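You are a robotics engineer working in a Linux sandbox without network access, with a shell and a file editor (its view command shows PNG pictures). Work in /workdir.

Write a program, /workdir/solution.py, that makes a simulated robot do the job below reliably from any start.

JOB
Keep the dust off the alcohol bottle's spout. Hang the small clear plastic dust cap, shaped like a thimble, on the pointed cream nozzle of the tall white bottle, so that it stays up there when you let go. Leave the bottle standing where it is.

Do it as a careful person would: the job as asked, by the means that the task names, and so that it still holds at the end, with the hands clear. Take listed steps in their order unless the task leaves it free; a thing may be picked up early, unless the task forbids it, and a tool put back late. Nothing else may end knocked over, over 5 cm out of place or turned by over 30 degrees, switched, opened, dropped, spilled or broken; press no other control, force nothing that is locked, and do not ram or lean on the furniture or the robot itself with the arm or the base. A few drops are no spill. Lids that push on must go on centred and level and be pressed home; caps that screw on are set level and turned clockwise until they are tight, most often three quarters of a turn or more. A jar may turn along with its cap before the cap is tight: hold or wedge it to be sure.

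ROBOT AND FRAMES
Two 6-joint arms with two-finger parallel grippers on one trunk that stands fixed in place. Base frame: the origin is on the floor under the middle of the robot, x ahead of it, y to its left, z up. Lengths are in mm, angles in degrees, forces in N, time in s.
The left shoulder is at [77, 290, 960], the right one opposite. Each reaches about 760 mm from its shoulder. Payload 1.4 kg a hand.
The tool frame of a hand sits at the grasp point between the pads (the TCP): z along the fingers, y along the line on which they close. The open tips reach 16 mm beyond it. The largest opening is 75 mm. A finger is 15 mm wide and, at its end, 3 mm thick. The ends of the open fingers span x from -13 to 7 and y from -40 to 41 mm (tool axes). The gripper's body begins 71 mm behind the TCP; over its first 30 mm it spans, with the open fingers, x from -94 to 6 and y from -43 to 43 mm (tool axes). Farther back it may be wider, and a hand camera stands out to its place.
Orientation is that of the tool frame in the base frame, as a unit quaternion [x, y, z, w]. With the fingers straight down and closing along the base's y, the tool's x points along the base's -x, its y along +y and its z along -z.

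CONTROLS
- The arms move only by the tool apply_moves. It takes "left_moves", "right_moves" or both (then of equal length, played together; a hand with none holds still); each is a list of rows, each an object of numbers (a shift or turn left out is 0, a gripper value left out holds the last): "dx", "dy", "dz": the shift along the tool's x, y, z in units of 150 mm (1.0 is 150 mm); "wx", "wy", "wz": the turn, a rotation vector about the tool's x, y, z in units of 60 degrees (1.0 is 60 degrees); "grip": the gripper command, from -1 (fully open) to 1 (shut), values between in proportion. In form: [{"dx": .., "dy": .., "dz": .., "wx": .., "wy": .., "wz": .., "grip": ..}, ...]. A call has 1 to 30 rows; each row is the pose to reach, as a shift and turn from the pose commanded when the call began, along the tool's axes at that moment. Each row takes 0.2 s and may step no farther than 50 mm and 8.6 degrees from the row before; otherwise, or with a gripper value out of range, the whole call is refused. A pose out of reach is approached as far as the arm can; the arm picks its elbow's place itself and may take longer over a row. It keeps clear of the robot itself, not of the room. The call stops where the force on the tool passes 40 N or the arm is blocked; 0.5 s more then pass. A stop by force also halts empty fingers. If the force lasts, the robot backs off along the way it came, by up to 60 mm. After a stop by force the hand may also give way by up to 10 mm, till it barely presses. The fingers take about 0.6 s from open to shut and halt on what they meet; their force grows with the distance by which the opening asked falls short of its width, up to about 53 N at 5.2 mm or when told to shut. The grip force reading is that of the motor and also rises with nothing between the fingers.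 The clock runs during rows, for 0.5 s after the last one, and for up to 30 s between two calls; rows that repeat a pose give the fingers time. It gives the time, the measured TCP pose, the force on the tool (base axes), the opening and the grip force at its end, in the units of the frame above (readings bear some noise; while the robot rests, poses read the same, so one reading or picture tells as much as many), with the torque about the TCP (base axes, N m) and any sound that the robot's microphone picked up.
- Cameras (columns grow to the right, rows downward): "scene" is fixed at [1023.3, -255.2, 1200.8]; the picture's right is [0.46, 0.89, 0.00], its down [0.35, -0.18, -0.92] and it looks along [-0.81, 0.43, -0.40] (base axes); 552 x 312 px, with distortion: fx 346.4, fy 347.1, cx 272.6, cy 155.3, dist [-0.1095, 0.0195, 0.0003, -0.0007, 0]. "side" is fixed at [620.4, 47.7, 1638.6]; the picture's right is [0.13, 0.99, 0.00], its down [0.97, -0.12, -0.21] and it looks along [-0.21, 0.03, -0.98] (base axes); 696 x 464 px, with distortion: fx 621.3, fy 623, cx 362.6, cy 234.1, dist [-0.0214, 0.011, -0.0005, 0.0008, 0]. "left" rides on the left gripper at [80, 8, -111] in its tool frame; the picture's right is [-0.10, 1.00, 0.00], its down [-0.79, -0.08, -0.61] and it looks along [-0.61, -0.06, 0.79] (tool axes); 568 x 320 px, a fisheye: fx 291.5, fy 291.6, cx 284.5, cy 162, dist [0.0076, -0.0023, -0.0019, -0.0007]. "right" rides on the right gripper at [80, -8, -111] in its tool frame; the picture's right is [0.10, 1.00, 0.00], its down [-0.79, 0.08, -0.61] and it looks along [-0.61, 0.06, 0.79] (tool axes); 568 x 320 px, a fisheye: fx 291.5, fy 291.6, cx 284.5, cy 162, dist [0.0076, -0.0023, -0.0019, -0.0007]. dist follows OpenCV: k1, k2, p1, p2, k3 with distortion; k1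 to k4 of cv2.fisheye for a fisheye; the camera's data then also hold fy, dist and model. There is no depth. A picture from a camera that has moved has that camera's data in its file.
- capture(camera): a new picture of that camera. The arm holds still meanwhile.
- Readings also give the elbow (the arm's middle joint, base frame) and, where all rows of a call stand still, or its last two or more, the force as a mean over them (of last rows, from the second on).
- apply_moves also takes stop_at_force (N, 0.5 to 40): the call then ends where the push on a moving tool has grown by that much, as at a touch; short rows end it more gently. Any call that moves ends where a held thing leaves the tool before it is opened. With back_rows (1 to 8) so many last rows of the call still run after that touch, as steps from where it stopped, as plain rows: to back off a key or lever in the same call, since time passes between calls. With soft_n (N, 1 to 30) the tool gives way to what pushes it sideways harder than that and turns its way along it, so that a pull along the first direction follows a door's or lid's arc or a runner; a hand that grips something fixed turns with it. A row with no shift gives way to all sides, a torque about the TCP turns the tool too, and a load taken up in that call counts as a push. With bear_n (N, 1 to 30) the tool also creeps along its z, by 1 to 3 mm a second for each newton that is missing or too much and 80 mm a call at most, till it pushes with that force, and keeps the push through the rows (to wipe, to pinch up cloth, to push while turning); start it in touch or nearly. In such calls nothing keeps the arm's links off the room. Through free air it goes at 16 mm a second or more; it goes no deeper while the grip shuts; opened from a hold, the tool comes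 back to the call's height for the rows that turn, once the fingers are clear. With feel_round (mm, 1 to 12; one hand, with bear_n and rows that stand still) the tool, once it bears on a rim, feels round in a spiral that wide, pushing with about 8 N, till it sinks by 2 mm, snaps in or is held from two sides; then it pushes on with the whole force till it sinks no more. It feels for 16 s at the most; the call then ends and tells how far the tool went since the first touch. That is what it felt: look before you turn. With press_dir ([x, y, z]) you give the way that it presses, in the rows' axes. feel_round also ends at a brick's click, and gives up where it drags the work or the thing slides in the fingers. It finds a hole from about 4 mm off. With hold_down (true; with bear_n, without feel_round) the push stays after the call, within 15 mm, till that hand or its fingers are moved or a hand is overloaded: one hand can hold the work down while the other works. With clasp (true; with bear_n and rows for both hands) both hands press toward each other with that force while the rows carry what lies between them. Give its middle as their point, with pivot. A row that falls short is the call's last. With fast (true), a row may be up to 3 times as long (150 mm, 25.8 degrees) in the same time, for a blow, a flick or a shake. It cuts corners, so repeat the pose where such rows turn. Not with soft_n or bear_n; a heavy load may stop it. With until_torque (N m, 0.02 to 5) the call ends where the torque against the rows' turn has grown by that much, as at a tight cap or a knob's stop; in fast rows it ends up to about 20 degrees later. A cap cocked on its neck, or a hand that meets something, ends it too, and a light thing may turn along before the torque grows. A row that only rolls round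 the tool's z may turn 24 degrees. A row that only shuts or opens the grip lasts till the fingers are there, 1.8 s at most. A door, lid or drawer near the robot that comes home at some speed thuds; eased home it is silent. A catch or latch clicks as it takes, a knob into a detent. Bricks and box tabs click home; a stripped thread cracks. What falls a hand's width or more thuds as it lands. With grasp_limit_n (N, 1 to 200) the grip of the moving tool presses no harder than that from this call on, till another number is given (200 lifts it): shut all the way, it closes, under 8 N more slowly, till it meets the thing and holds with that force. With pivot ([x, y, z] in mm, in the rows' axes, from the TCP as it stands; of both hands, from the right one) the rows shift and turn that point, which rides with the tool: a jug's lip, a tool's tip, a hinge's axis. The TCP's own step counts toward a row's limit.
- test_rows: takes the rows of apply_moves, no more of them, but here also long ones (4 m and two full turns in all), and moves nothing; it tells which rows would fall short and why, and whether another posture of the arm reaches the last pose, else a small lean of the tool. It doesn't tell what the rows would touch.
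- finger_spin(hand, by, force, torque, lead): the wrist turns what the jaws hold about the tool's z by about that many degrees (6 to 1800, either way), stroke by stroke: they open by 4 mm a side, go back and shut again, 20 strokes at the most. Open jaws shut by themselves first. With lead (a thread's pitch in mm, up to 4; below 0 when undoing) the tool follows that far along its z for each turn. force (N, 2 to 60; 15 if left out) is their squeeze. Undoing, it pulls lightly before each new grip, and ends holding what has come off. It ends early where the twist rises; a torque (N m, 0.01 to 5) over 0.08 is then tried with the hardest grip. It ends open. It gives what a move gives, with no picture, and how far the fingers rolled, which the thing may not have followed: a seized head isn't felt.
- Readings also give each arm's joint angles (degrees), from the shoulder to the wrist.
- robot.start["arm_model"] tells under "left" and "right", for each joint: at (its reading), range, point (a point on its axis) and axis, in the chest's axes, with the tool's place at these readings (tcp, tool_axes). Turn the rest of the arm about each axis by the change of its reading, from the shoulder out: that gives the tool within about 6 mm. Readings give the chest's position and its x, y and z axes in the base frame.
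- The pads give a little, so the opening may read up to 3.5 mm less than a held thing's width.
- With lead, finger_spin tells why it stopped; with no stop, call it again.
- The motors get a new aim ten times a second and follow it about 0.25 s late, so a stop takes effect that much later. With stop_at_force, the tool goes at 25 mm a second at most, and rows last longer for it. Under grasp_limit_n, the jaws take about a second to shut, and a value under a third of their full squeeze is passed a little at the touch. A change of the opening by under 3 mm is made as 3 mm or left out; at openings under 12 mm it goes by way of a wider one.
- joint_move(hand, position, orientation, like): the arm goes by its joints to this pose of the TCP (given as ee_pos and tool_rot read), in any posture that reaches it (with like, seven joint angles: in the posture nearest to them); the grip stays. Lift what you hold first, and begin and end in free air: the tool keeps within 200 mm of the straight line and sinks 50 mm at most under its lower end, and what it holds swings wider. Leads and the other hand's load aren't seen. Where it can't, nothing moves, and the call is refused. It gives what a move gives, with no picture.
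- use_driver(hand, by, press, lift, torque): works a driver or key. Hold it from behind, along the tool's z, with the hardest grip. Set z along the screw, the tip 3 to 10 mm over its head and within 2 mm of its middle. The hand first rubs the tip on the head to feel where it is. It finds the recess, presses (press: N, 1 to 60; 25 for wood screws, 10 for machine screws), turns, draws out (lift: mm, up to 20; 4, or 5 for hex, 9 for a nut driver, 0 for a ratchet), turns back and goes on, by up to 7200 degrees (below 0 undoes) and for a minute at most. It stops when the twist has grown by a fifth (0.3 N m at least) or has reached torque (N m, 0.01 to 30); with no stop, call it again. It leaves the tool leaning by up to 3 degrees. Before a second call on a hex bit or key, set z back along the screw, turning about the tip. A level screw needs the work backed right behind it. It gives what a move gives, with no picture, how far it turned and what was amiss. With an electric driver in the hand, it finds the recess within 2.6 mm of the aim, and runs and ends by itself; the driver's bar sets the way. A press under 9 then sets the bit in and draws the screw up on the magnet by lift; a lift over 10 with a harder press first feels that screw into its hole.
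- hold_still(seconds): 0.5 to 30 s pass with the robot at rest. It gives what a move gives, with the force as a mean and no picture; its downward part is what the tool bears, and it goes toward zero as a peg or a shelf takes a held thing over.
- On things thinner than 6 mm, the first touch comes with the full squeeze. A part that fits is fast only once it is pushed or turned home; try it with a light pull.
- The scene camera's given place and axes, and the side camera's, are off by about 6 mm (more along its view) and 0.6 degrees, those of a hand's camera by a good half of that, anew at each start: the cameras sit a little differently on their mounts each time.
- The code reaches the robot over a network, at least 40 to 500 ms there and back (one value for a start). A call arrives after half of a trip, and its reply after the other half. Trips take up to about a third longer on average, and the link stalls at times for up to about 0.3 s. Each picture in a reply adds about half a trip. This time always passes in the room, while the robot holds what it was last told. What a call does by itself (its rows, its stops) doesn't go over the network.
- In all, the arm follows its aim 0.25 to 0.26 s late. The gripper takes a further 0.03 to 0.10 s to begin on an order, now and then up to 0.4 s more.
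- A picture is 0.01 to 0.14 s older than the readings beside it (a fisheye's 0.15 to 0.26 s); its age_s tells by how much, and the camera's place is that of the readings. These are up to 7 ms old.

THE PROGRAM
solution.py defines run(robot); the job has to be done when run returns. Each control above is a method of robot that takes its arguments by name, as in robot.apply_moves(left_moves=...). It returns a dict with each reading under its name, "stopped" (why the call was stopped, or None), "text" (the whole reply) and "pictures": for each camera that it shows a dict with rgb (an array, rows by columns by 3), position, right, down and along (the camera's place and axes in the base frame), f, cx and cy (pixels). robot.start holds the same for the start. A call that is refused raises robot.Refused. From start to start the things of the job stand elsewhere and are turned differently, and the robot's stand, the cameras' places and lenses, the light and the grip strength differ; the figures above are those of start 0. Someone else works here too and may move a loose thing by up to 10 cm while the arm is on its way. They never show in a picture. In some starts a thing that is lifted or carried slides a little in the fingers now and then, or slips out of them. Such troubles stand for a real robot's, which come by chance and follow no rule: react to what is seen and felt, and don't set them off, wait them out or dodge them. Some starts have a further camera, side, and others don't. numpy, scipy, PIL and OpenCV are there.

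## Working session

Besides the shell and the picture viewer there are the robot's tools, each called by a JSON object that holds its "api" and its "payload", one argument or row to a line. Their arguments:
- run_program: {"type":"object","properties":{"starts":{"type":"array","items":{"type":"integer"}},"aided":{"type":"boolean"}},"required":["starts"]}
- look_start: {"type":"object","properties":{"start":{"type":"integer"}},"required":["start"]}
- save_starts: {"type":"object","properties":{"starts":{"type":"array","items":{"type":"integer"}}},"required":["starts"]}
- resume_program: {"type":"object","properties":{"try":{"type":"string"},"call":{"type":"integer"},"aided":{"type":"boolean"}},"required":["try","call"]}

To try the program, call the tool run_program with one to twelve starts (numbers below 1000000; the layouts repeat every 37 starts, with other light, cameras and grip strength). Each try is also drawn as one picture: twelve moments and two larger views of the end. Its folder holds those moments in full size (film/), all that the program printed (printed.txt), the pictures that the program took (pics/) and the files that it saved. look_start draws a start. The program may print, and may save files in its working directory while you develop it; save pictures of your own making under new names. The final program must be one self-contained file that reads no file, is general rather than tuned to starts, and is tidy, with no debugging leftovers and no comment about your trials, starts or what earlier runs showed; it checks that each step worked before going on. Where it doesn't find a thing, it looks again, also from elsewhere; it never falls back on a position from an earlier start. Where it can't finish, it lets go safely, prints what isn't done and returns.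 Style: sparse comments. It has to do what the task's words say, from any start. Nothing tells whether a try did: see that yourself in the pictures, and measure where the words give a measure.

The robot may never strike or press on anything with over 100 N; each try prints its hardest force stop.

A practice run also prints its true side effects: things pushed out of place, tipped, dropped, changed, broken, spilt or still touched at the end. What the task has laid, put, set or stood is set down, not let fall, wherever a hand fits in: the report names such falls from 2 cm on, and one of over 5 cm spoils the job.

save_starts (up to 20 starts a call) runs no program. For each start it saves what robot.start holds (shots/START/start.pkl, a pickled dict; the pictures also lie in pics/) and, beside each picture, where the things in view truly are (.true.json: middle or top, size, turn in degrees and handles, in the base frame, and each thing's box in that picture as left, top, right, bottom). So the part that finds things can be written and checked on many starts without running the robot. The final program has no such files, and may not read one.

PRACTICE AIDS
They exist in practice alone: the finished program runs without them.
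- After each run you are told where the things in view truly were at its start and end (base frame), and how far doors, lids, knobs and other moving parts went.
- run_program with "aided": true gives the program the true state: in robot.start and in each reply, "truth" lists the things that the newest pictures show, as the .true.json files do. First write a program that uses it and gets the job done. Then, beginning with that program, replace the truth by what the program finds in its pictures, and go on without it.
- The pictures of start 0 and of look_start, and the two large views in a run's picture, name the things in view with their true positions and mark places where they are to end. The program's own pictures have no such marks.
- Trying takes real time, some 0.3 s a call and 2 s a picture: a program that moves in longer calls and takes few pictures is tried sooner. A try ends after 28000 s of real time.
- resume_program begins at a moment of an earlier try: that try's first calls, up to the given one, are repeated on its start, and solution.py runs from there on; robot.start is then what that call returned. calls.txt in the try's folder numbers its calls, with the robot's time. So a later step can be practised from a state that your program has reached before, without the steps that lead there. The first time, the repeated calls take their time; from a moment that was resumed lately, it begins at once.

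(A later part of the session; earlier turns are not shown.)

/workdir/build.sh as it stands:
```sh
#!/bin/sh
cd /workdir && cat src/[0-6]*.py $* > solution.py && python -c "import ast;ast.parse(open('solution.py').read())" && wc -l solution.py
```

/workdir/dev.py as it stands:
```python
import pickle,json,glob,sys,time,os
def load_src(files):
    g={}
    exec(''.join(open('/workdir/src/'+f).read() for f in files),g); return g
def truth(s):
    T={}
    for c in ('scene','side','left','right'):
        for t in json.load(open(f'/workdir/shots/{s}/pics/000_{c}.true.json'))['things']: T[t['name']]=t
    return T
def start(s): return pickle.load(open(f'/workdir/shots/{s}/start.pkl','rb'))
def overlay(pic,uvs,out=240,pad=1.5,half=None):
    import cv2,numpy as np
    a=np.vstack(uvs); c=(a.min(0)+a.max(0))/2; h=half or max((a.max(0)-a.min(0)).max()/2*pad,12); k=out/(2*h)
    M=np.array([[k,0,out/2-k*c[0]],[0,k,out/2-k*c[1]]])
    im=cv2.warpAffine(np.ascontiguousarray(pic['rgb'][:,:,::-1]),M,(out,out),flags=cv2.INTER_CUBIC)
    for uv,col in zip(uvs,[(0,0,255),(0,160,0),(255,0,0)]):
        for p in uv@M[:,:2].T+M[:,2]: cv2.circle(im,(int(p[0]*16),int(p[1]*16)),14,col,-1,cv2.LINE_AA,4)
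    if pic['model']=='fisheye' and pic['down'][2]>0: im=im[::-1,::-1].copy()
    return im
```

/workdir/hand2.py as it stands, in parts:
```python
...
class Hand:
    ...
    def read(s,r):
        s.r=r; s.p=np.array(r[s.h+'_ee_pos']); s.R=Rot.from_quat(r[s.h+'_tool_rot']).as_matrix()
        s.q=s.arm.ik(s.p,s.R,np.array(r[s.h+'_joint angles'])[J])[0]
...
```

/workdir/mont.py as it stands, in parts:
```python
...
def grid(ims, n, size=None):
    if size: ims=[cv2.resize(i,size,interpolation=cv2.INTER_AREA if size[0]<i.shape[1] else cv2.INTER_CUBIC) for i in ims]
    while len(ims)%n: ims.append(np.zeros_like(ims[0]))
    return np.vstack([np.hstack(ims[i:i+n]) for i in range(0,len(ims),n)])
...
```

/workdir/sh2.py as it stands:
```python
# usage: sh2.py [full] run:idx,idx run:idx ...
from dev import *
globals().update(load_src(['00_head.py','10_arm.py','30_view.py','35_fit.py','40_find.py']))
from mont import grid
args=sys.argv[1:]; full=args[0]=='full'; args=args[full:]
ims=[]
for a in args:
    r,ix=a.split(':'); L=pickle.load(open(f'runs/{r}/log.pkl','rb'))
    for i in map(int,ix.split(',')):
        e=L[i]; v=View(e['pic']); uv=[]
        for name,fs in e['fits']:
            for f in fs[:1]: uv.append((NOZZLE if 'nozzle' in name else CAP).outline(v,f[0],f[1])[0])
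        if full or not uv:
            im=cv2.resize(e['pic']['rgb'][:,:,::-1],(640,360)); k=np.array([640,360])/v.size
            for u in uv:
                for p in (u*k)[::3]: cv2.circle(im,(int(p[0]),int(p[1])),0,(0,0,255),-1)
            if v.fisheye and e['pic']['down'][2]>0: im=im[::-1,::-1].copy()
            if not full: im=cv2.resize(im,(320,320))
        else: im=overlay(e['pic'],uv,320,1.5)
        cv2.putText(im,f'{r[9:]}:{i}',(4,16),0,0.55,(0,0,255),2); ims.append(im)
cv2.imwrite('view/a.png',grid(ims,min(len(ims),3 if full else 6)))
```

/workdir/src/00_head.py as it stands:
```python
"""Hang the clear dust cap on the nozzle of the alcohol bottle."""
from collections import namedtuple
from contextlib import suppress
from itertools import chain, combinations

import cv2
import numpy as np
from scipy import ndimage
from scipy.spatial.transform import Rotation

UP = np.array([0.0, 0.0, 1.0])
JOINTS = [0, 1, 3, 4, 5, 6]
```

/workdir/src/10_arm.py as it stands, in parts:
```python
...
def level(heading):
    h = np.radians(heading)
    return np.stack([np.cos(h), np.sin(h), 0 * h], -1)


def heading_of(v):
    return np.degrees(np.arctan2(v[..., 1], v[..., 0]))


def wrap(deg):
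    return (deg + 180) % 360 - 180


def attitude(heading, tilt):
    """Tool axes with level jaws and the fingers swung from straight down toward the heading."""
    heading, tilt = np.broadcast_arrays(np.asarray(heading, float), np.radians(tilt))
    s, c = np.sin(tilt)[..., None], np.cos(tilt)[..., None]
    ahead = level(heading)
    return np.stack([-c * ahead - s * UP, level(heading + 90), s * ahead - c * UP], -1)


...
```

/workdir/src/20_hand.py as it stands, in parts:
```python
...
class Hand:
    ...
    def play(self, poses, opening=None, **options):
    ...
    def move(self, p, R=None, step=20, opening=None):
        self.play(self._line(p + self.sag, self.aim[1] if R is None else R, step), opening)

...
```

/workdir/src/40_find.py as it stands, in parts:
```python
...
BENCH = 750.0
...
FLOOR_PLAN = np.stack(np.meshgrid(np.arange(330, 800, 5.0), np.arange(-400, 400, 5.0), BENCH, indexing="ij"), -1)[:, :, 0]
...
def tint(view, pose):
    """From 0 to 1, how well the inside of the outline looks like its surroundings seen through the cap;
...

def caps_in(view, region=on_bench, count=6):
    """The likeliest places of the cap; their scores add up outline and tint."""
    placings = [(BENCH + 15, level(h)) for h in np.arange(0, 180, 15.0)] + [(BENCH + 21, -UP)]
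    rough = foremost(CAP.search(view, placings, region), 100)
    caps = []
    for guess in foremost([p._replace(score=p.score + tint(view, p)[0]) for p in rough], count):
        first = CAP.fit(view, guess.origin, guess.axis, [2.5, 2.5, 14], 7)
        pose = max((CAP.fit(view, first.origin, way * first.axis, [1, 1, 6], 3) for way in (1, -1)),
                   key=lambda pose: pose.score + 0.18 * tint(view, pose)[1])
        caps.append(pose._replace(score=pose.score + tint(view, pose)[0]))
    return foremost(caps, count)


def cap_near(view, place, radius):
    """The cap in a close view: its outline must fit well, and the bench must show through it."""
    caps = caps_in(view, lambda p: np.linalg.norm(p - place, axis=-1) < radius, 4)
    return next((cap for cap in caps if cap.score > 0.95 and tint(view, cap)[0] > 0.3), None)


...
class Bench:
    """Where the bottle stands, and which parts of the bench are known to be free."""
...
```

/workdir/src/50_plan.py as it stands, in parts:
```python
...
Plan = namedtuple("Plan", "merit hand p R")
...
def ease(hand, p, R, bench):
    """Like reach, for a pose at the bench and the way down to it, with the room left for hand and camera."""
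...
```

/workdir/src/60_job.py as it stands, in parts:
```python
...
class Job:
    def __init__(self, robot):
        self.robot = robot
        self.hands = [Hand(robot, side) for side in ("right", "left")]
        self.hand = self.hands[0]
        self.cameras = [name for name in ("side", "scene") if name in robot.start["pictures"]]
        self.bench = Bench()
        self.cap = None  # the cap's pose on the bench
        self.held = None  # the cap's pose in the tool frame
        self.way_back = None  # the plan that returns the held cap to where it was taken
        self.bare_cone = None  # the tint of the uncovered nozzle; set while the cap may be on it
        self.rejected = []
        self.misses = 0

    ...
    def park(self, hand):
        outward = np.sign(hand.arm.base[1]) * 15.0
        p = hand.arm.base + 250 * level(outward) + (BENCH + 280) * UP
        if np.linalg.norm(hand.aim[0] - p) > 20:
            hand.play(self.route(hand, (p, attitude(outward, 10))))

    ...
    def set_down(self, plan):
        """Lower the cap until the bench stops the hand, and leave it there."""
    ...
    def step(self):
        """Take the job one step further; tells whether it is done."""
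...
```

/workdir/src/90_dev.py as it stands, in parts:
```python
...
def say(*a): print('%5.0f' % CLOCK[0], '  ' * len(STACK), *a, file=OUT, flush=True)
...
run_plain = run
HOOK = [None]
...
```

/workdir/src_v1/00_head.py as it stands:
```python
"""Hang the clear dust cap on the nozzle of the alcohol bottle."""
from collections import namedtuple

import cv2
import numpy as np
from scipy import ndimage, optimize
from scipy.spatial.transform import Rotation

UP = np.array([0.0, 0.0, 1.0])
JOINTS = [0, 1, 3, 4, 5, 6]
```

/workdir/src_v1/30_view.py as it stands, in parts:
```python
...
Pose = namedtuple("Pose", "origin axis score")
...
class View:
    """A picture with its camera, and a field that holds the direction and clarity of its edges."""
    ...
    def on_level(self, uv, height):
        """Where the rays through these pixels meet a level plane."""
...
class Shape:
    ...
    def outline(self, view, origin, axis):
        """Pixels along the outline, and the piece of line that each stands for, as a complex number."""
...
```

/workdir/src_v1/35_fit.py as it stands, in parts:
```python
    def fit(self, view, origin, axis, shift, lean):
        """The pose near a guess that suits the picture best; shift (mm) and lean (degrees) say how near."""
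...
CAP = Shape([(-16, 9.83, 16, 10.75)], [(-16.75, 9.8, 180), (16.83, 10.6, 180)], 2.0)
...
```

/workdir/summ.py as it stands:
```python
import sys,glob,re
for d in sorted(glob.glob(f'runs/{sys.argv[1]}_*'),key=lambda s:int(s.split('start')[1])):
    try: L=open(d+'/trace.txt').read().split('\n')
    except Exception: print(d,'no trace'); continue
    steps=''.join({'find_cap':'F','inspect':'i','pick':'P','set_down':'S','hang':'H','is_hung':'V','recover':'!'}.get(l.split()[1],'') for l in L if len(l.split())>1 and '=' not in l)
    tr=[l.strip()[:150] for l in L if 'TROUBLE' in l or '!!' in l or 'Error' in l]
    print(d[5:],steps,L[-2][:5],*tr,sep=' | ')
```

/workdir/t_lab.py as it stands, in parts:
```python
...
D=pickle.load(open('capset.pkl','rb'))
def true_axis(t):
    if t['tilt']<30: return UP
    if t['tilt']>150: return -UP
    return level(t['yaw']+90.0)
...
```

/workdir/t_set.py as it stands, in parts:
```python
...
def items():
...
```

```bash
cd /workdir; export OMP_NUM_THREADS=1; for s in 403 110; do sed -n '/see_held/,$p' runs/017_start$s/trace.txt | grep -v -e bottle_in -e 'side\]' -e 'scene\]' | sed 's/bot \[.*//' | cut -c1-150; done; python sh2.py full 017_start403:11,12,13,14,15,16
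```

```text
   41  see_held = Pose([549.3 -67.1 825. ] [0.99, -0.0, 0.11] 0.65)
   41  set_down Plan(0.96 right [530.8 -63.5 779.1] h-82 t-38)
   48    aim [532.1 -63.5 845.9] at [531.7 -62.4 849.7] tilt -37.2 w 20.4 F [-8.5, -0.7, 1.1]
   48    [10 right] [531.7, -62.4, 849.7] 20.4 T cap ([529.0, -53.0, 830.0], 171, -179.0) 
   54    aim [532.1 -63.5 810.9] at [532.2 -63.6 809.8] tilt -37.8 w 20.4 F [8.2, 1.8, -2.2]
   54    [12 right] [532.2, -63.6, 809.8] 20.4 T cap ([530.0, -56.0, 790.0], 171, -180.0) 
   56    aim [531.3 -63.4 784.5] at [533.6 -63.3 792.1] tilt -37.9 w 20.4 F [-4.0, -0.4, 3.1]
   56    [13 right] [533.6, -63.3, 792.1] 20.4 T cap ([532.0, -55.0, 773.0], 171, -179.0) 
   58    aim [531.3 -63.4 776.5] at [532.8 -63.1 787.4] tilt -37.9 w 20.4 F [-1.4, -1.1, 3.3]
   58    [14 right] [532.8, -63.1, 787.4] 20.4 T cap ([531.0, -55.0, 768.0], 171, -180.0) 
   59    aim [531.3 -63.4 768.5] at [533.1 -61.2 786.5] tilt -38.8 w 20.4 F [1.3, -0.6, 3.5]
   59    [15 right] [533.1, -61.2, 786.5] 20.4 T cap ([532.0, -53.0, 768.0], 172, -179.0) 
   61    aim [533.6 -61.1 787.8] at [531.9 -61.8 791.1] tilt -38.5 w 20.4 F [-2.5, -1.1, -0.7]
   61    [16 right] [531.9, -61.8, 791.1] 20.4 T cap ([531.0, -54.0, 772.0], 171, -180.0) 
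   63    aim [533.6 -61.1 787.8] at [531.9 -61.9 791.1] tilt -38.5 w 48.2 F [-2.2, -0.7, -0.6]
   63    [17 right] [531.9, -61.9, 791.1] 48.2 T cap ([529.0, -58.0, 767.0], 180, -179.0) 
   65    aim [534.3 -77.4 856.9] at [529.6 -73.  847.3] tilt -38.5 w 48.2 F [3.6, 0.6, -1.6]
   65    [18 right] [529.6, -73.0, 847.3] 48.2 T cap ([529.0, -58.0, 767.0], 180, -179.0) 
   49  see_held = Pose([596.6 -70.5 810.8] [1.0, 0.01, 0.07] 0.69)
   49  set_down Plan(0.81 right [571.8 -77.  780.3] h-90 t-38)
   60    aim [572.3 -76.8 811.5] at [572.5 -76.8 811.8] tilt -37.8 w 20.0 F [-0.4, -0.3, -1.1]
   60    [11 right] [572.5, -76.8, 811.8] 20.0 T cap ([573.0, -73.0, 792.0], 174, 163.0) 
   62    aim [572.  -76.9 784.6] at [573.6 -76.7 792.4] tilt -38.0 w 20.0 F [-3.7, -0.6, 1.4]
   62    [12 right] [573.6, -76.7, 792.4] 20.0 T cap ([574.0, -73.0, 773.0], 174, 163.0) 
   64    aim [572.  -76.9 776.6] at [573.  -76.7 786.6] tilt -38.2 w 20.0 F [-14.0, -1.5, 3.2]
   64    [13 right] [573.0, -76.7, 786.6] 20.0 T cap ([574.0, -72.0, 768.0], 175, 163.0) 
   65    aim [572.  -76.9 768.6] at [575.1 -75.  786.2] tilt -39.1 w 20.0 F [-3.5, -0.7, 4.1]
   65    [14 right] [575.1, -75.0, 786.2] 20.0 T cap ([576.0, -71.0, 768.0], 176, 163.0) 
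   67    aim [575.2 -74.9 786.5] at [575.7 -75.  793.3] tilt -38.6 w 20.0 F [-10.2, -0.7, 2.3]
   67    [15 right] [575.7, -75.0, 793.3] 20.0 T cap ([576.0, -71.0, 774.0], 175, 163.0) 
   69    aim [575.2 -74.9 786.5] at [575.7 -75.2 793.7] tilt -38.7 w 48.0 F [-0.2, -0.5, 0.5]
   69    [16 right] [575.7, -75.2, 793.7] 48.0 T cap ([576.0, -75.0, 767.0], 180, 163.0) 
   72    aim [575.6 -90.9 858.4] at [572.1 -89.7 847.8] tilt -38.0 w 48.0 F [-1.2, 0.4, -2.9]
   72    [17 right] [572.1, -89.7, 847.8] 48.0 T cap ([576.0, -75.0, 767.0], 180, 163.0) 
```

View /workdir/view/a.png

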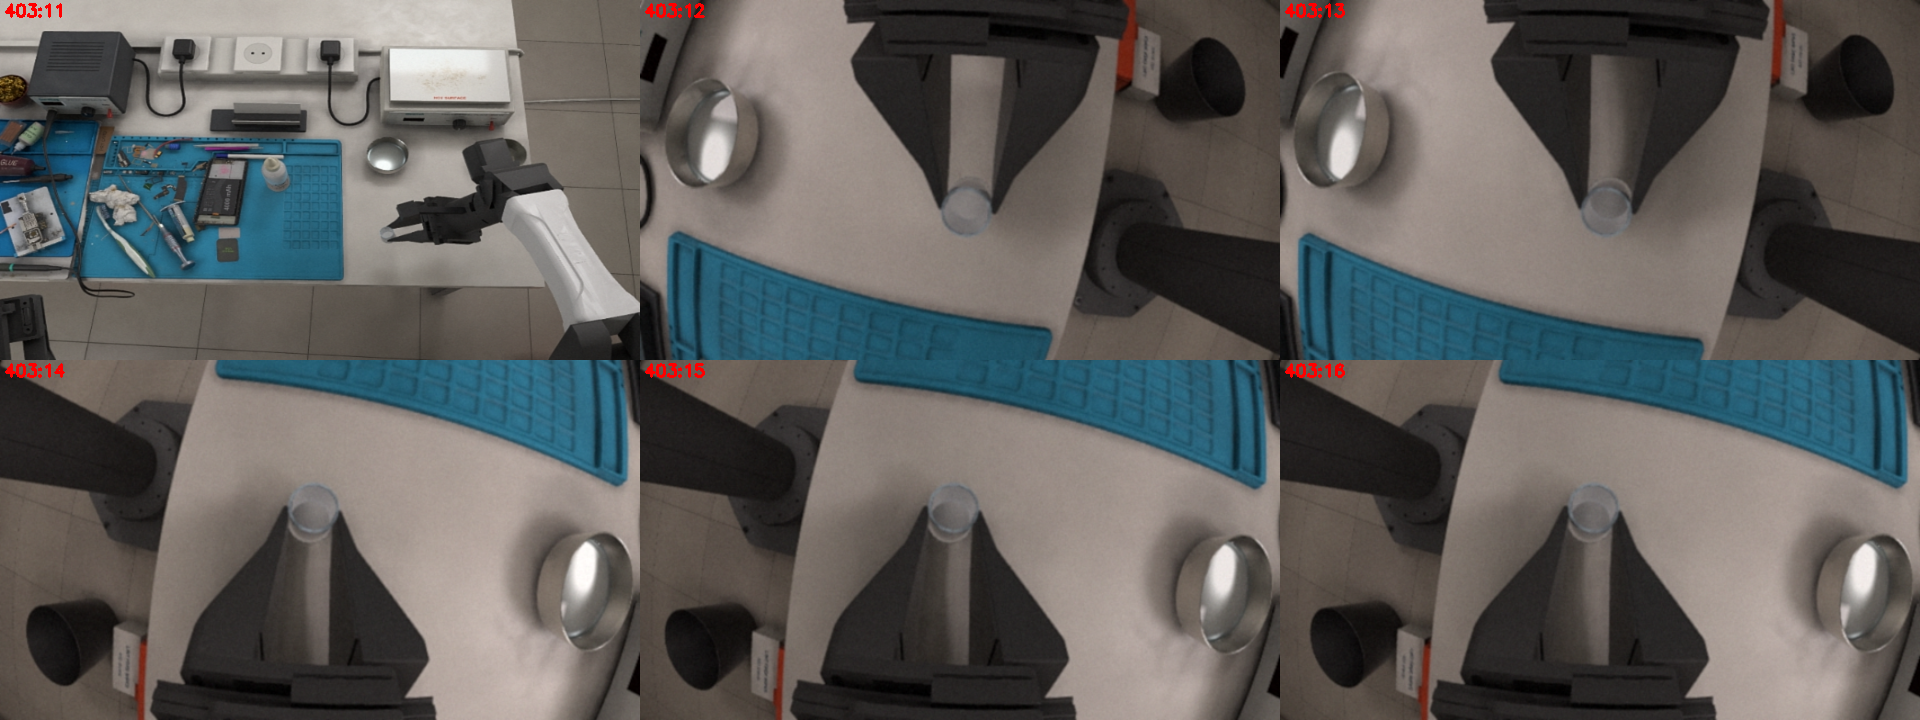

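```bash
cd /workdir; export OMP_NUM_THREADS=1; python - <<'E'
s=open('src/40_find.py').read()
s=s.replace('''def caps_in(view, region=on_bench, count=6):
    """The likeliest places of the cap; their scores add up outline and tint."""
    placings = [(BENCH + 15, level(h)) for h in np.arange(0, 180, 15.0)] + [(BENCH + 21, -UP)]
''','''def caps_in(view, region=on_bench, count=6, heights=(15,)):
    """The likeliest places of the cap; their scores add up outline and tint."""
    placings = [(BENCH + z, level(h)) for z in heights for h in np.arange(0, 180, 15.0)]
    placings += [(BENCH + z + 6, -UP) for z in heights]
''')
s=s.replace("< radius, 4)","< radius, 5, (16, 6, 26))")
open('src/40_find.py','w').write(s)
s=open('src/60_job.py').read()
s=s.replace('''        hand = self.hand
        hand.play([(hand.p + hand.sag, hand.aim[1])] * 2)
        self.held = None
''','''        """Ease off the push, but not so far that the cap lifts, and open the jaws."""
        hand = self.hand
        hand.move(np.r_[hand.p[:2], max(hand.p[2] - 10, hand.aim[0][2] - hand.sag[2])], step=3)
        self.held = None
''')
open('src/60_job.py','w').write(s)
E
cat > t_near2.py <<'E'
from t_lab import *
from multiprocessing import Pool
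def work(k):
    d=D[k]; v=d['v']
    place=np.array(d['cap']['centre']) if d['on'] else v.on_level(v.centre+[0,-40],760.)
    t=time.time(); c=cap_near(v,place,160 if d['st']!='pick' else 110); t=time.time()-t
    if c is None: return 'none' if not d['on'] else f"MISS {d['f']} {d['i']}",t
    if not d['on']: return f"FALSE {d['f']} {d['i']} {c.score:.2f} {tint(v,c)[0]:.2f}",t
    ok=np.linalg.norm(c.origin-place)<35 and c.axis@true_axis(d['cap'])>0.95
    return 'ok' if ok else f"BAD {d['f']} {d['i']} {c.origin-place} {c.axis}",t
if __name__=='__main__':
    import collections
    L=pickle.load(open('runs/016_start403/log.pkl','rb'))
    for i in (16,22,28,31): print(i,cap_near(View(L[i]['pic']),np.array([545,-75,760.]),110))
    with Pool(2) as p: R=p.map(work,[k for k,d in enumerate(D) if d['cam'] in('left','right')])
    for k,n in collections.Counter(r[0] for r in R).items(): print(n,k)
    print(np.mean([r[1] for r in R]))
E
python t_near2.py
```

```text
16 Pose(origin=array([544.99, -82.43, 778.27]), axis=array([0.26, 0.96, 0.1 ]), score=np.float64(1.3112274523651464))
22 Pose(origin=array([545.95, -84.39, 777.69]), axis=array([0.27, 0.96, 0.1 ]), score=np.float64(1.2946441224751963))
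28 Pose(origin=array([546.  , -84.78, 777.94]), axis=array([0.26, 0.96, 0.11]), score=np.float64(1.2846824051937267))
31 Pose(origin=array([538.41, -77.61, 780.92]), axis=array([0.23, 0.97, 0.11]), score=np.float64(1.6489204122965404))
78 ok
1 FALSE runs/011_start10/log.pkl 16 1.59 0.62
48 none
1 BAD runs/012_start110/log.pkl 11 [-1.76 -3.92 15.78] [0.21 0.98 0.02]
1 BAD runs/012_start110/log.pkl 13 [ 3.99 -2.87  2.36] [0.18 0.98 0.08]
1 MISS runs/015_start300/log.pkl 16
1 BAD runs/015_start303/log.pkl 14 [ 21.37  16.35 -31.11] [ 0.32 -0.91 -0.27]
1 BAD runs/015_start304/log.pkl 15 [ 37.57 -22.22 -19.64] [0.29 0.95 0.08]
3.685209039485816
```

```bash
cd /workdir; cat > src/93_turn.py <<'E'


# ---- experiment: leave the cap somewhere else, turned at random, then do the job afresh
def turn_trial(robot):
    job = Job(robot); rng = np.random.default_rng(int(robot.start['left_ee_pos'][0] * 10) + int(robot.start['pictures']['scene']['rgb'].sum()))
    while not job.held: job.step()
    B, hand = job.bench, job.hand; home = hand.p * [1, 1, 0] + [40, 0, BENCH]
    cells = FLOOR_PLAN[(B.bare_width > 25) & (np.linalg.norm(FLOOR_PLAN - home, axis=-1) < 120)]
    want = rng.uniform(60, 300)
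    for k in range(6000):
        spot = cells[rng.integers(len(cells))]
        R = attitude(want + rng.normal() * k / 100, 46)
        p = spot + 10.6 * UP - R @ job.held.origin
        if ease(hand, p, R, B) > 0.15: break
    say('LAID', spot, wrap(heading_of(R[:, 1]) - 90))
    job.set_down(Plan(1, hand, p, R))
    for h in job.hands: job.park(h)
    job.bench, job.cap = Bench(), None
    if SCENE_ONLY: job.cameras = ['scene']
    say('AFRESH', job.cameras)
    globals()['Job'] = lambda robot: job
    run_plain(robot)
SCENE_ONLY = True
HOOK[0] = turn_trial
E
./build.sh src/90_dev.py src/93_turn.py
```

```text
1082 solution.py
```

{"api": "run_program", "payload": {
  "starts": [410,411,412,413,414,415],
  "aided": true
}}

```text
start 410: the program ran to its end; ended at 286 s after 119 calls; force stops 0; side effects: none; picture: runs/018_start410/film.png
truly, at the start (base frame, mm): clear dust cap middle [587.0, -120.0, 761.0], turned -90.0 degrees; alcohol bottle cap middle [516.0, 37.0, 868.0], turned -50.0 degrees; alcohol bottle middle [516.0, 37.0, 806.0], turned -50.0 degrees; stencil case middle [512.0, 150.0, 754.0], turned -90.0 degrees; grey screwdriver middle [529.0, 243.0, 761.0], turned 125.0 degrees; flux syringe cap middle [529.0, 210.0, 762.0], turned 118.0 degrees; plastic pry pick middle [545.0, 150.0, 753.0], turned -90.0 degrees; earpiece speaker middle [554.0, 198.0, 754.0], turned -89.0 degrees; flux syringe middle [562.0, 228.0, 762.0], turned 118.0 degrees; toothbrush middle [525.0, 317.0, 758.0], turned 129.0 degrees; phone battery middle [617.0, 170.0, 760.0], turned -91.0 degrees
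truly, at the end (base frame, mm): clear dust cap middle [516.0, 37.0, 879.0], turned -164.0 degrees; alcohol bottle cap middle [516.0, 37.0, 868.0], turned -50.0 degrees; soldering iron middle [471.0, 505.0, 764.0], turned 180.0 degrees; zoom knob middle [522.0, 627.0, 997.0], turned to 0.0 degrees (shut 0.0, open 270.0); ring light thumbscrew middle [539.0, 607.0, 971.0], turned to -0.0 degrees (shut 0.0, open 360.0); toothbrush middle [525.0, 317.0, 758.0], turned 129.0 degrees; grey screwdriver middle [529.0, 243.0, 761.0], turned 125.0 degrees; phone main board middle [545.0, 462.0, 773.0], turned -64.0 degrees; used wick piece middle [551.0, 286.0, 753.0], turned -90.0 degrees; board holder middle [560.0, 473.0, 769.0], turned -64.0 degrees; flux syringe cap middle [529.0, 210.0, 762.0], turned 118.0 degrees; microscope head middle [562.0, 650.0, 1048.0], slid to -0.0 (shut -20.0, open 20.0); solder wick spool middle [511.0, 555.0, 764.0], turned -90.0 degrees; holder jaw middle [572.0, 479.0, 771.0], slid to -0.1 (shut -3.0, open 8.0); soldering iron cord middle [491.0, 395.0, 687.0]; flux syringe middle [562.0, 228.0, 762.0], turned 118.0 degrees
truly, parts that move: ring light thumbscrew turns from 0 (shut) to 360 (open) degrees: -0 at the start, -0 to -0 on the way, -0 at the end; zoom knob turns from 0 (shut) to 270 (open) degrees: 0 at the start, 0 to 0 on the way, 0 at the end; microscope head slides from -20 (shut) to 20 (open) mm: -0 at the start, -0 to -0 on the way, -0 at the end; plate temperature dial turns from 0 (shut) to 270 (open) degrees: 0 at the start, 0 to 0 on the way, 0 at the end; preheating plate switch turns from 0 (shut) to 44 (open) degrees: -0 at the start, -0 to -0 on the way, -0 at the end; tweezers arm turns from 0 (shut) to 3 (open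) degrees: -0 at the start, -0 to -0 on the way, -0 at the end; holder jaw slides from -3 (shut) to 8 (open) mm: -0.1 at the start, -0.1 to -0.1 on the way, -0.1 at the end
The cap hangs on the nozzle.

start 411: the program ran to its end; ended at 381 s after 144 calls; force stops 0; side effects: none; picture: runs/018_start411/film.png
truly, at the start (base frame, mm): clear dust cap middle [587.0, -70.0, 761.0], turned -90.0 degrees; alcohol bottle cap middle [523.0, 31.0, 868.0], turned 96.0 degrees; alcohol bottle middle [523.0, 31.0, 806.0], turned 96.0 degrees; stencil case middle [512.0, 200.0, 754.0], turned -90.0 degrees; plastic pry pick middle [545.0, 200.0, 753.0], turned -90.0 degrees; grey screwdriver middle [529.0, 293.0, 761.0], turned 125.0 degrees; flux syringe cap middle [529.0, 260.0, 762.0], turned 118.0 degrees; earpiece speaker middle [554.0, 248.0, 754.0], turned -89.0 degrees; flux syringe middle [562.0, 278.0, 762.0], turned 118.0 degrees; phone battery middle [617.0, 220.0, 760.0], turned -91.0 degrees
truly, at the end (base frame, mm): clear dust cap middle [523.0, 31.0, 879.0], turned -170.0 degrees; alcohol bottle cap middle [523.0, 31.0, 868.0], turned 96.0 degrees; grey screwdriver middle [529.0, 293.0, 761.0], turned 125.0 degrees; toothbrush middle [525.0, 367.0, 758.0], turned 129.0 degrees; soldering iron middle [471.0, 555.0, 764.0], turned 180.0 degrees; flux syringe cap middle [529.0, 260.0, 762.0], turned 118.0 degrees; used wick piece middle [551.0, 336.0, 753.0], turned -90.0 degrees; stencil case middle [512.0, 200.0, 754.0], turned -90.0 degrees; ring light thumbscrew middle [539.0, 657.0, 971.0], turned to -0.0 degrees (shut 0.0, open 360.0); flux syringe middle [562.0, 278.0, 762.0], turned 118.0 degrees; zoom knob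 middle [522.0, 677.0, 997.0], turned to 0.0 degrees (shut 0.0, open 270.0); phone main board middle [545.0, 512.0, 773.0], turned -64.0 degrees; earpiece speaker middle [554.0, 248.0, 754.0], turned -89.0 degrees; board holder middle [560.0, 523.0, 769.0], turned -64.0 degrees; soldering iron cord middle [491.0, 445.0, 687.0]; plastic pry pick middle [545.0, 200.0, 753.0], turned -90.0 degrees
truly, parts that move: ring light thumbscrew turns from 0 (shut) to 360 (open) degrees: -0 at the start, -0 to -0 on the way, -0 at the end; zoom knob turns from 0 (shut) to 270 (open) degrees: 0 at the start, 0 to 0 on the way, 0 at the end; plate temperature dial turns from 0 (shut) to 270 (open) degrees: 0 at the start, 0 to 0 on the way, 0 at the end; preheating plate switch turns from 0 (shut) to 44 (open) degrees: -0 at the start, -0 to -0 on the way, -0 at the end; tweezers arm turns from 0 (shut) to 3 (open) degrees: -0 at the start, -0 to -0 on the way, -0 at the end
Setback: the cap is not where it was.
The cap hangs on the nozzle.

start 412: the program ran to its end; ended at 192 s after 84 calls; force stops 0; side effects: none; picture: runs/018_start412/film.png
truly, at the start (base frame, mm): clear dust cap middle [587.0, -70.0, 761.0], turned -90.0 degrees; alcohol bottle cap middle [526.0, 53.0, 868.0], turned 64.0 degrees; alcohol bottle middle [526.0, 53.0, 806.0], turned 64.0 degrees; stencil case middle [512.0, 200.0, 754.0], turned -90.0 degrees; grey screwdriver middle [529.0, 293.0, 761.0], turned 125.0 degrees; flux syringe cap middle [529.0, 260.0, 762.0], turned 118.0 degrees; plastic pry pick middle [545.0, 200.0, 753.0], turned -90.0 degrees; flux syringe middle [562.0, 278.0, 762.0], turned 118.0 degrees; toothbrush middle [525.0, 367.0, 758.0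], turned 129.0 degrees; used wick piece middle [551.0, 336.0, 753.0], turned -90.0 degrees; phone battery middle [617.0, 220.0, 760.0], turned -91.0 degrees; opened phone middle [629.0, 218.0, 757.0], turned -91.0 degrees; flex cable middle [633.0, 289.0, 755.0], turned -90.0 degrees; steel spatula middle [608.0, 357.0, 755.0], turned 128.0 degrees; charging board middle [627.0, 314.0, 754.0], turned -90.0 degrees
truly, at the end (base frame, mm): clear dust cap middle [526.0, 53.0, 879.0], turned -167.0 degrees; alcohol bottle cap middle [526.0, 53.0, 868.0], turned 64.0 degrees; grey screwdriver middle [529.0, 293.0, 761.0], turned 125.0 degrees; toothbrush middle [525.0, 367.0, 758.0], turned 129.0 degrees; soldering iron middle [471.0, 555.0, 764.0], turned 180.0 degrees; flux syringe cap middle [529.0, 260.0, 762.0], turned 118.0 degrees; used wick piece middle [551.0, 336.0, 753.0], turned -90.0 degrees; stencil case middle [512.0, 200.0, 754.0], turned -90.0 degrees; ring light thumbscrew middle [539.0, 657.0, 971.0], turned to -0.0 degrees (shut 0.0, open 360.0); flux syringe middle [562.0, 278.0, 762.0], turned 118.0 degrees; zoom knob middle [522.0, 677.0, 997.0], turned to 0.0 degrees (shut 0.0, open 270.0); phone main board middle [545.0, 512.0, 773.0], turned -64.0 degrees; earpiece speaker middle [554.0, 248.0, 754.0], turned -89.0 degrees; board holder middle [560.0, 523.0, 769.0], turned -64.0 degrees; soldering iron cord middle [491.0, 445.0, 687.0]; plastic pry pick middle [545.0, 200.0, 753.0], turned -90.0 degrees
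truly, parts that move: ring light thumbscrew turns from 0 (shut) to 360 (open) degrees: -0 at the start, -0 to -0 on the way, -0 at the end; zoom knob turns from 0 (shut) to 270 (open) degrees: 0 at the start, 0 to 0 on the way, 0 at the end; plate temperature dial turns from 0 (shut) to 270 (open) degrees: 0 at the start, 0 to 0 on the way, 0 at the end; preheating plate switch turns from 0 (shut) to 44 (open) degrees: -0 at the start, -0 to -0 on the way, -0 at the end; tweezers arm turns from 0 (shut) to 3 (open) degrees: -0 at the start, -0 to -0 on the way, -0 at the end
The cap hangs on the nozzle.

start 413: the program ran to its end; ended at 205 s after 86 calls; force stops 0; side effects: none; picture: runs/018_start413/film.png
truly, at the start (base frame, mm): clear dust cap middle [587.0, -70.0, 761.0], turned -90.0 degrees; alcohol bottle cap middle [622.0, 123.0, 868.0], turned 94.0 degrees; stencil case middle [512.0, 200.0, 754.0], turned -90.0 degrees; grey screwdriver middle [529.0, 293.0, 761.0], turned 125.0 degrees; flux syringe cap middle [529.0, 260.0, 762.0], turned 118.0 degrees; plastic pry pick middle [545.0, 200.0, 753.0], turned -90.0 degrees; earpiece speaker middle [554.0, 248.0, 754.0], turned -89.0 degrees; flux syringe middle [562.0, 278.0, 762.0], turned 118.0 degrees; alcohol bottle middle [622.0, 123.0, 806.0], turned 94.0 degrees; toothbrush middle [525.0, 367.0, 758.0], turned 129.0 degrees; used wick piece middle [551.0, 336.0, 753.0], turned -90.0 degrees; phone battery middle [617.0, 220.0, 760.0], turned -91.0 degrees; opened phone middle [629.0, 218.0, 757.0], turned -91.0 degrees; flex cable middle [633.0, 289.0, 755.0], turned -90.0 degrees; steel spatula middle [608.0, 357.0, 755.0], turned 128.0 degrees; charging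 board middle [627.0, 314.0, 754.0], turned -90.0 degrees
truly, at the end (base frame, mm): clear dust cap middle [622.0, 123.0, 879.0], turned -141.0 degrees; alcohol bottle cap middle [622.0, 123.0, 868.0], turned 94.0 degrees; grey screwdriver middle [529.0, 293.0, 761.0], turned 125.0 degrees; toothbrush middle [525.0, 367.0, 758.0], turned 129.0 degrees; soldering iron middle [471.0, 555.0, 764.0], turned 180.0 degrees; flux syringe cap middle [529.0, 260.0, 762.0], turned 118.0 degrees; used wick piece middle [551.0, 336.0, 753.0], turned -90.0 degrees; ring light thumbscrew middle [539.0, 657.0, 971.0], turned to -0.0 degrees (shut 0.0, open 360.0); stencil case middle [512.0, 200.0, 754.0], turned -90.0 degrees; flux syringe middle [562.0, 278.0, 762.0], turned 118.0 degrees; zoom knob middle [522.0, 677.0, 997.0], turned to 0.0 degrees (shut 0.0, open 270.0); phone main board middle [545.0, 512.0, 773.0], turned -64.0 degrees; earpiece speaker middle [554.0, 248.0, 754.0], turned -89.0 degrees; board holder middle [560.0, 523.0, 769.0], turned -64.0 degrees; soldering iron cord middle [491.0, 445.0, 687.0]; crumpled tissue middle [600.0, 390.0, 760.0]
truly, parts that move: ring light thumbscrew turns from 0 (shut) to 360 (open) degrees: -0 at the start, -0 to -0 on the way, -0 at the end; zoom knob turns from 0 (shut) to 270 (open) degrees: 0 at the start, 0 to 0 on the way, 0 at the end; plate temperature dial turns from 0 (shut) to 270 (open) degrees: 0 at the start, 0 to 0 on the way, 0 at the end; preheating plate switch turns from 0 (shut) to 44 (open) degrees: -0 at the start, -0 to -0 on the way, -0 at the end; tweezers arm turns from 0 (shut) to 3 (open) degrees: -0 at the start, -0 to -0 on the way, -0 at the end
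The cap hangs on the nozzle.

start 414: the program ran to its end; ended at 312 s after 123 calls; force stops 0; side effects: none; picture: runs/018_start414/film.png
truly, at the start (base frame, mm): clear dust cap middle [587.0, -120.0, 761.0], turned -90.0 degrees; alcohol bottle cap middle [598.0, 38.0, 868.0], turned 8.0 degrees; stencil case middle [512.0, 150.0, 754.0], turned -90.0 degrees; grey screwdriver middle [529.0, 243.0, 761.0], turned 125.0 degrees; flux syringe cap middle [529.0, 210.0, 762.0], turned 118.0 degrees; plastic pry pick middle [545.0, 150.0, 753.0], turned -90.0 degrees; earpiece speaker middle [554.0, 198.0, 754.0], turned -89.0 degrees; alcohol bottle middle [598.0, 38.0, 806.0], turned 8.0 degrees; flux syringe middle [562.0, 228.0, 762.0], turned 118.0 degrees; toothbrush middle [525.0, 317.0, 758.0], turned 129.0 degrees; phone battery middle [617.0, 170.0, 760.0], turned -91.0 degrees
truly, at the end (base frame, mm): clear dust cap middle [598.0, 38.0, 879.0], turned -176.0 degrees; alcohol bottle cap middle [598.0, 38.0, 868.0], turned 8.0 degrees; soldering iron middle [471.0, 505.0, 764.0], turned 180.0 degrees; ring light thumbscrew middle [539.0, 607.0, 971.0], turned to -0.0 degrees (shut 0.0, open 360.0); zoom knob middle [522.0, 627.0, 997.0], turned to 0.0 degrees (shut 0.0, open 270.0); toothbrush middle [525.0, 317.0, 758.0], turned 129.0 degrees; grey screwdriver middle [529.0, 243.0, 761.0], turned 125.0 degrees; phone main board middle [545.0, 462.0, 773.0], turned -64.0 degrees; used wick piece middle [551.0, 286.0, 753.0], turned -90.0 degrees; board holder middle [560.0, 473.0, 769.0], turned -64.0 degrees; flux syringe cap middle [529.0, 210.0, 762.0], turned 118.0 degrees; microscope head middle [562.0,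 650.0, 1048.0], slid to -0.0 (shut -20.0, open 20.0); solder wick spool middle [511.0, 555.0, 764.0], turned -90.0 degrees; holder jaw middle [572.0, 479.0, 771.0], slid to -0.1 (shut -3.0, open 8.0); soldering iron cord middle [491.0, 395.0, 687.0]; flux syringe middle [562.0, 228.0, 762.0], turned 118.0 degrees
truly, parts that move: ring light thumbscrew turns from 0 (shut) to 360 (open) degrees: -0 at the start, -0 to -0 on the way, -0 at the end; zoom knob turns from 0 (shut) to 270 (open) degrees: 0 at the start, 0 to 0 on the way, 0 at the end; microscope head slides from -20 (shut) to 20 (open) mm: -0 at the start, -0 to -0 on the way, -0 at the end; holder jaw slides from -3 (shut) to 8 (open) mm: -0.1 at the start, -0.1 to -0.1 on the way, -0.1 at the end; plate temperature dial turns from 0 (shut) to 270 (open) degrees: 0 at the start, 0 to 0 on the way, 0 at the end; preheating plate switch turns from 0 (shut) to 44 (open) degrees: -0 at the start, -0 to -0 on the way, -0 at the end; tweezers arm turns from 0 (shut) to 3 (open) degrees: -0 at the start, -0 to -0 on the way, -0 at the end
The cap hangs on the nozzle.

start 415: the program ran to its end; ended at 208 s after 92 calls; force stops 0; side effects: none; picture: runs/018_start415/film.png
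truly, at the start (base frame, mm): clear dust cap middle [587.0, -70.0, 761.0], turned -90.0 degrees; alcohol bottle cap middle [536.0, 107.0, 868.0], turned 44.0 degrees; alcohol bottle middle [536.0, 107.0, 806.0], turned 44.0 degrees; stencil case middle [512.0, 200.0, 754.0], turned -90.0 degrees; grey screwdriver middle [529.0, 293.0, 761.0], turned 125.0 degrees; flux syringe cap middle [529.0, 260.0, 762.0], turned 118.0 degrees; plastic pry pick middle [545.0, 200.0, 753.0], turned -90.0 degrees; earpiece speaker middle [554.0, 248.0, 754.0], turned -89.0 degrees; flux syringe middle [562.0, 278.0, 762.0], turned 118.0 degrees; toothbrush middle [525.0, 367.0, 758.0], turned 129.0 degrees; phone battery middle [617.0, 220.0, 760.0], turned -91.0 degrees; opened phone middle [629.0, 218.0, 757.0], turned -91.0 degrees; flex cable middle [633.0, 289.0, 755.0], turned -90.0 degrees; steel spatula middle [608.0, 357.0, 755.0], turned 128.0 degrees; charging board middle [627.0, 314.0, 754.0], turned -90.0 degrees
truly, at the end (base frame, mm): clear dust cap middle [536.0, 107.0, 879.0], turned 52.0 degrees; alcohol bottle cap middle [536.0, 107.0, 868.0], turned 44.0 degrees; grey screwdriver middle [529.0, 293.0, 761.0], turned 125.0 degrees; toothbrush middle [525.0, 367.0, 758.0], turned 129.0 degrees; flux syringe cap middle [529.0, 260.0, 762.0], turned 118.0 degrees; soldering iron middle [471.0, 555.0, 764.0], turned 180.0 degrees; used wick piece middle [551.0, 336.0, 753.0], turned -90.0 degrees; stencil case middle [512.0, 200.0, 754.0], turned -90.0 degrees; flux syringe middle [562.0, 278.0, 762.0], turned 118.0 degrees; ring light thumbscrew middle [539.0, 657.0, 971.0], turned to -0.0 degrees (shut 0.0, open 360.0); phone main board middle [545.0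, 512.0, 773.0], turned -64.0 degrees; zoom knob middle [522.0, 677.0, 997.0], turned to 0.0 degrees (shut 0.0, open 270.0); earpiece speaker middle [554.0, 248.0, 754.0], turned -89.0 degrees; board holder middle [560.0, 523.0, 769.0], turned -64.0 degrees; soldering iron cord middle [491.0, 445.0, 687.0]; plastic pry pick middle [545.0, 200.0, 753.0], turned -90.0 degrees
truly, parts that move: ring light thumbscrew turns from 0 (shut) to 360 (open) degrees: -0 at the start, -0 to -0 on the way, -0 at the end; zoom knob turns from 0 (shut) to 270 (open) degrees: 0 at the start, 0 to 0 on the way, 0 at the end; plate temperature dial turns from 0 (shut) to 270 (open) degrees: 0 at the start, 0 to 0 on the way, 0 at the end; preheating plate switch turns from 0 (shut) to 44 (open) degrees: -0 at the start, -0 to -0 on the way, -0 at the end
The cap hangs on the nozzle.
```

```bash
cd /workdir; export OMP_NUM_THREADS=1; python summ.py 018; for s in 410 411 412 413 414 415; do echo == $s; sed -n '/LAID/,$p' runs/018_start$s/trace.txt | grep -e LAID -e cap_near -e 'set_down' -e TROUB -e ' hang' | sed 's/bot \[.*//; s/  */ /g' | cut -c1-100; done
```

```text
018_start410 | FiPSFiPPPPPPPPPSPHV |   279
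018_start411 | FiPSFiPPSP!FiPSPSPHV |   373 | 173    TROUBLE the cap is not where it was
018_start412 | FiPSFiPSPHV |   185
018_start413 | FiPSFiPSPHV |   199
018_start414 | FiPSFiPPPPPPPPPSPHV |   305
018_start415 | FiPSFiPSPHV |   201
== 410
 41 LAID [555. -90. 750.] 95.1839374559953
 41 set_down Plan(1.00 right [ 556. -101.5 770.5] h95 t46)
 78 cap_near = Pose([567.3 -93. 770.2] [-0.08, 1.0, 0.04] 1.47)
 87 cap_near = Pose([566. -89.6 760.6] [0.05, -1.0, -0.03] 1.15)
 98 cap_near = Pose([560.9 -92.5 777.1] [0.01, 1.0, -0.02] 1.75)
 108 cap_near = Pose([564.1 -94. 764.4] [0.05, -1.0, -0.0] 1.16)
 119 cap_near = Pose([561.2 -93. 777. ] [0.02, 1.0, -0.02] 1.72)
 130 cap_near = Pose([565.1 -90.5 762. ] [0.06, -1.0, -0.01] 1.20)
 140 cap_near = Pose([561.9 -92.4 776.7] [0.02, 1.0, -0.01] 1.69)
 151 cap_near = Pose([565.1 -89.2 761. ] [0.06, -1.0, -0.02] 1.13)
 162 cap_near = Pose([561.7 -92.2 776.8] [0.02, 1.0, -0.02] 1.73)
 172 cap_near = Pose([565.1 -86.1 759. ] [-0.08, 0.99, 0.09] 1.14)
 190 set_down Plan(0.97 right [ 585.8 -149.4 778.9] h-98 t-38)
 231 cap_near = Pose([ 597.7 -142.2 782. ] [0.11, -0.01, -0.99] 1.44)
 249 hang 
== 411
 50 LAID [505. -30. 750.] 104.4667840981358
 50 set_down Plan(1.00 right [507.2 -38.6 767.5] h104 t46)
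 99 cap_near = Pose([508.7 -26.4 766.8] [-0.26, 0.96, 0.07] 1.45)
 108 cap_near = Pose([511.5 -19.7 766. ] [0.24, -0.97, -0.09] 1.15)
 116 cap_near = Pose([509.9 -18.2 764.4] [0.24, -0.97, -0.07] 1.45)
 139 set_down Plan(0.09 right [ 494.8 -147. 768.2] h112 t42)
 173 TROUBLE the cap is not where it was
 196 cap_near = Pose([ 499.5 -153.2 764.6] [-0.35, 0.93, -0.05] 1.79)
 206 cap_near = Pose([ 500.7 -154.9 759.8] [-0.33, 0.94, -0.0] 1.82)
 229 set_down Plan(0.94 right [ 535. -154.3 770. ] h-45 t42)
 261 cap_near = Pose([ 542.3 -160.4 762.8] [0.69, 0.73, 0.02] 1.51)
 284 set_down Plan(0.95 right [ 541. -124.7 779.8] h-90 t-38)
 320 cap_near = Pose([ 545.3 -111.5 766.5] [-0.02, 0.0, -1.0] 1.63)
 340 hang 
== 412
 41 LAID [ 535. -170. 750.] -55.44137173971258
 41 set_down Plan(1.00 right [ 528.4 -160.5 770.5] h-55 t46)
 74 cap_near = Pose([ 547.4 -176.6 775.9] [0.54, -0.84, 0.08] 1.81)
 84 cap_near = Pose([ 539.1 -164.1 768.4] [0.57, -0.82, 0.04] 1.55)
 101 set_down Plan(0.97 right [ 528.2 -135.5 779.6] h-90 t-38)
 128 cap_near = Pose([ 524.2 -135.7 784.6] [0.06, 0.05, -1.0] 1.77)
 152 hang 
== 413
 43 LAID [505. -45. 750.] 108.77979159022476
 43 set_down Plan(1.00 right [507.9 -53.4 768.2] h109 t46)
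 81 cap_near = Pose([511.3 -35.4 766. ] [-0.35, 0.94, 0.06] 1.79)
 92 cap_near = Pose([506.1 -43.3 763.2] [-0.32, 0.94, 0.06] 1.41)
 109 set_down Plan(0.92 right [ 568.5 -106.7 777.4] h-90 t-38)
 149 cap_near = Pose([567.6 -97.9 777.2] [0.01, -0.02, -1.0] 1.72)
 167 hang 
== 414
 48 LAID [500. -95. 750.] 82.14934369622097
 48 set_down Plan(1.00 right [ 498.9 -103.3 769.7] h82 t46)
 92 cap_near = Pose([508.4 -98.5 759.4] [0.11, 0.99, 0.04] 1.58)
 101 cap_near = Pose([512.4 -86.9 755.7] [-0.17, -0.99, -0.02] 1.24)
 113 cap_near = Pose([509.3 -97.9 759.4] [0.11, 0.99, -0.01] 1.69)
 125 cap_near = Pose([512.5 -87.8 755.5] [-0.17, -0.98, -0.04] 1.21)
 136 cap_near = Pose([509.8 -97.4 759.5] [0.11, 0.99, 0.01] 1.72)
 148 cap_near = Pose([512.6 -88.1 755.7] [-0.16, -0.99, -0.03] 1.24)
 159 cap_near = Pose([509. -97.5 759.8] [0.09, 1.0, 0.02] 1.75)
 171 cap_near = Pose([512.3 -86.4 755. ] [-0.17, -0.98, -0.03] 1.25)
 183 cap_near = Pose([510.2 -97.2 759.3] [0.1, 1.0, -0.0] 1.70)
 195 cap_near = Pose([512.2 -92. 757.8] [0.15, 0.99, 0.07] 1.26)
 216 set_down Plan(0.95 right [ 555.6 -183.2 779.3] h-98 t-38)
 250 cap_near = Pose([ 569.6 -180.6 764.5] [0.0, -0.04, -1.0] 1.61)
 271 hang 
== 415
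 42 LAID [ 500. -140. 750.] 107.40391343739321
 42 set_down Plan(1.00 right [ 503.1 -149.9 766.4] h107 t46)
 83 cap_near = Pose([ 498.5 -145.7 764.9] [-0.3, 0.95, 0.04] 1.68)
 93 cap_near = Pose([ 501.7 -141.4 761.8] [-0.29, 0.95, 0.1] 1.48)
 113 set_down Plan(0.96 right [ 549.5 -201.6 778.8] h112 t-38)
 140 cap_near = Pose([ 549. -205.8 765.1] [-0.02, -0.01, -1.0] 1.64)
 160 hang 
```

```bash
cd /workdir; export OMP_NUM_THREADS=1; cat > t_flip.py <<'E'
from dev import *
globals().update(load_src(['00_head.py','10_arm.py','30_view.py','35_fit.py','40_find.py']))
from mont import grid
np.set_printoptions(precision=2,suppress=True,linewidth=200)
ims=[]
for s in (410,411,414):
    L=pickle.load(open(f'runs/018_start{s}/log.pkl','rb')); n=0
    for i,e in enumerate(L):
        if i>12 and e['stack'][-1:]==['pick'] and e['cam'] in('left','right') and n<(4 if s==411 else 2):
            n+=1; v=View(e['pic']); f=[Pose(*x) for nm,fs in e['fits'] if nm=='caps_in' for x in fs][0]
            ways=[CAP.fit(v,f.origin,w*f.axis,[1,1,6],3) for w in (1,-1)]
            print(s,i,e['cap'] and e['cap']['centre'],f.origin,f.axis,[(round(w.score,2),np.array(tint(v,w))) for w in ways])
            ims.append(overlay(e['pic'],[CAP.outline(v,f.origin,f.axis)[0][::4]],240,half=50))
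cv2.imwrite('view/a.png',grid(ims,8))
E
python t_flip.py
```

```text
410 15 [558.0, -101.0, 761.0] [565.98 -89.59 760.59] [ 0.05 -1.   -0.03] [(np.float64(0.78), array([0.4 , 0.24])), (np.float64(0.87), array([ 0.36, -1.09]))]
410 18 [558.0, -101.0, 761.0] [560.86 -92.46 777.08] [ 0.01  1.   -0.02] [(np.float64(0.98), array([0.77, 0.  ])), (np.float64(0.91), array([0.77, 0.  ]))]
411 15 [512.0, -25.0, 761.0] [511.54 -19.73 765.96] [ 0.24 -0.97 -0.09] [(np.float64(0.66), array([0.5 , 2.32])), (np.float64(0.75), array([ 0.52, -2.18]))]
411 18 [512.0, -25.0, 761.0] [509.86 -18.2  764.43] [ 0.24 -0.97 -0.07] [(np.float64(0.77), array([0.68, 2.62])), (np.float64(0.8), array([ 0.68, -2.61]))]
411 25 [500.0, -153.0, 761.0] [ 495.75 -155.81  765.36] [-0.38  0.92  0.02] [(np.float64(1.05), array([0.25, 0.85])), (np.float64(0.91), array([ 0.28, -0.7 ]))]
411 30 [500.0, -153.0, 761.0] [ 500.71 -154.92  759.76] [-0.33  0.94 -0.  ] [(np.float64(1.01), array([0.81, 0.  ])), (np.float64(0.94), array([ 0.8, -0. ]))]
414 15 [505.0, -98.0, 761.0] [512.39 -86.91 755.68] [-0.17 -0.99 -0.02] [(np.float64(0.81), array([0.43, 1.61])), (np.float64(0.86), array([ 0.42, -1.8 ]))]
414 18 [505.0, -98.0, 761.0] [509.28 -97.95 759.44] [ 0.11  0.99 -0.01] [(np.float64(0.95), array([0.73, 0.  ])), (np.float64(0.91), array([ 0.76, -0.  ]))]
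```

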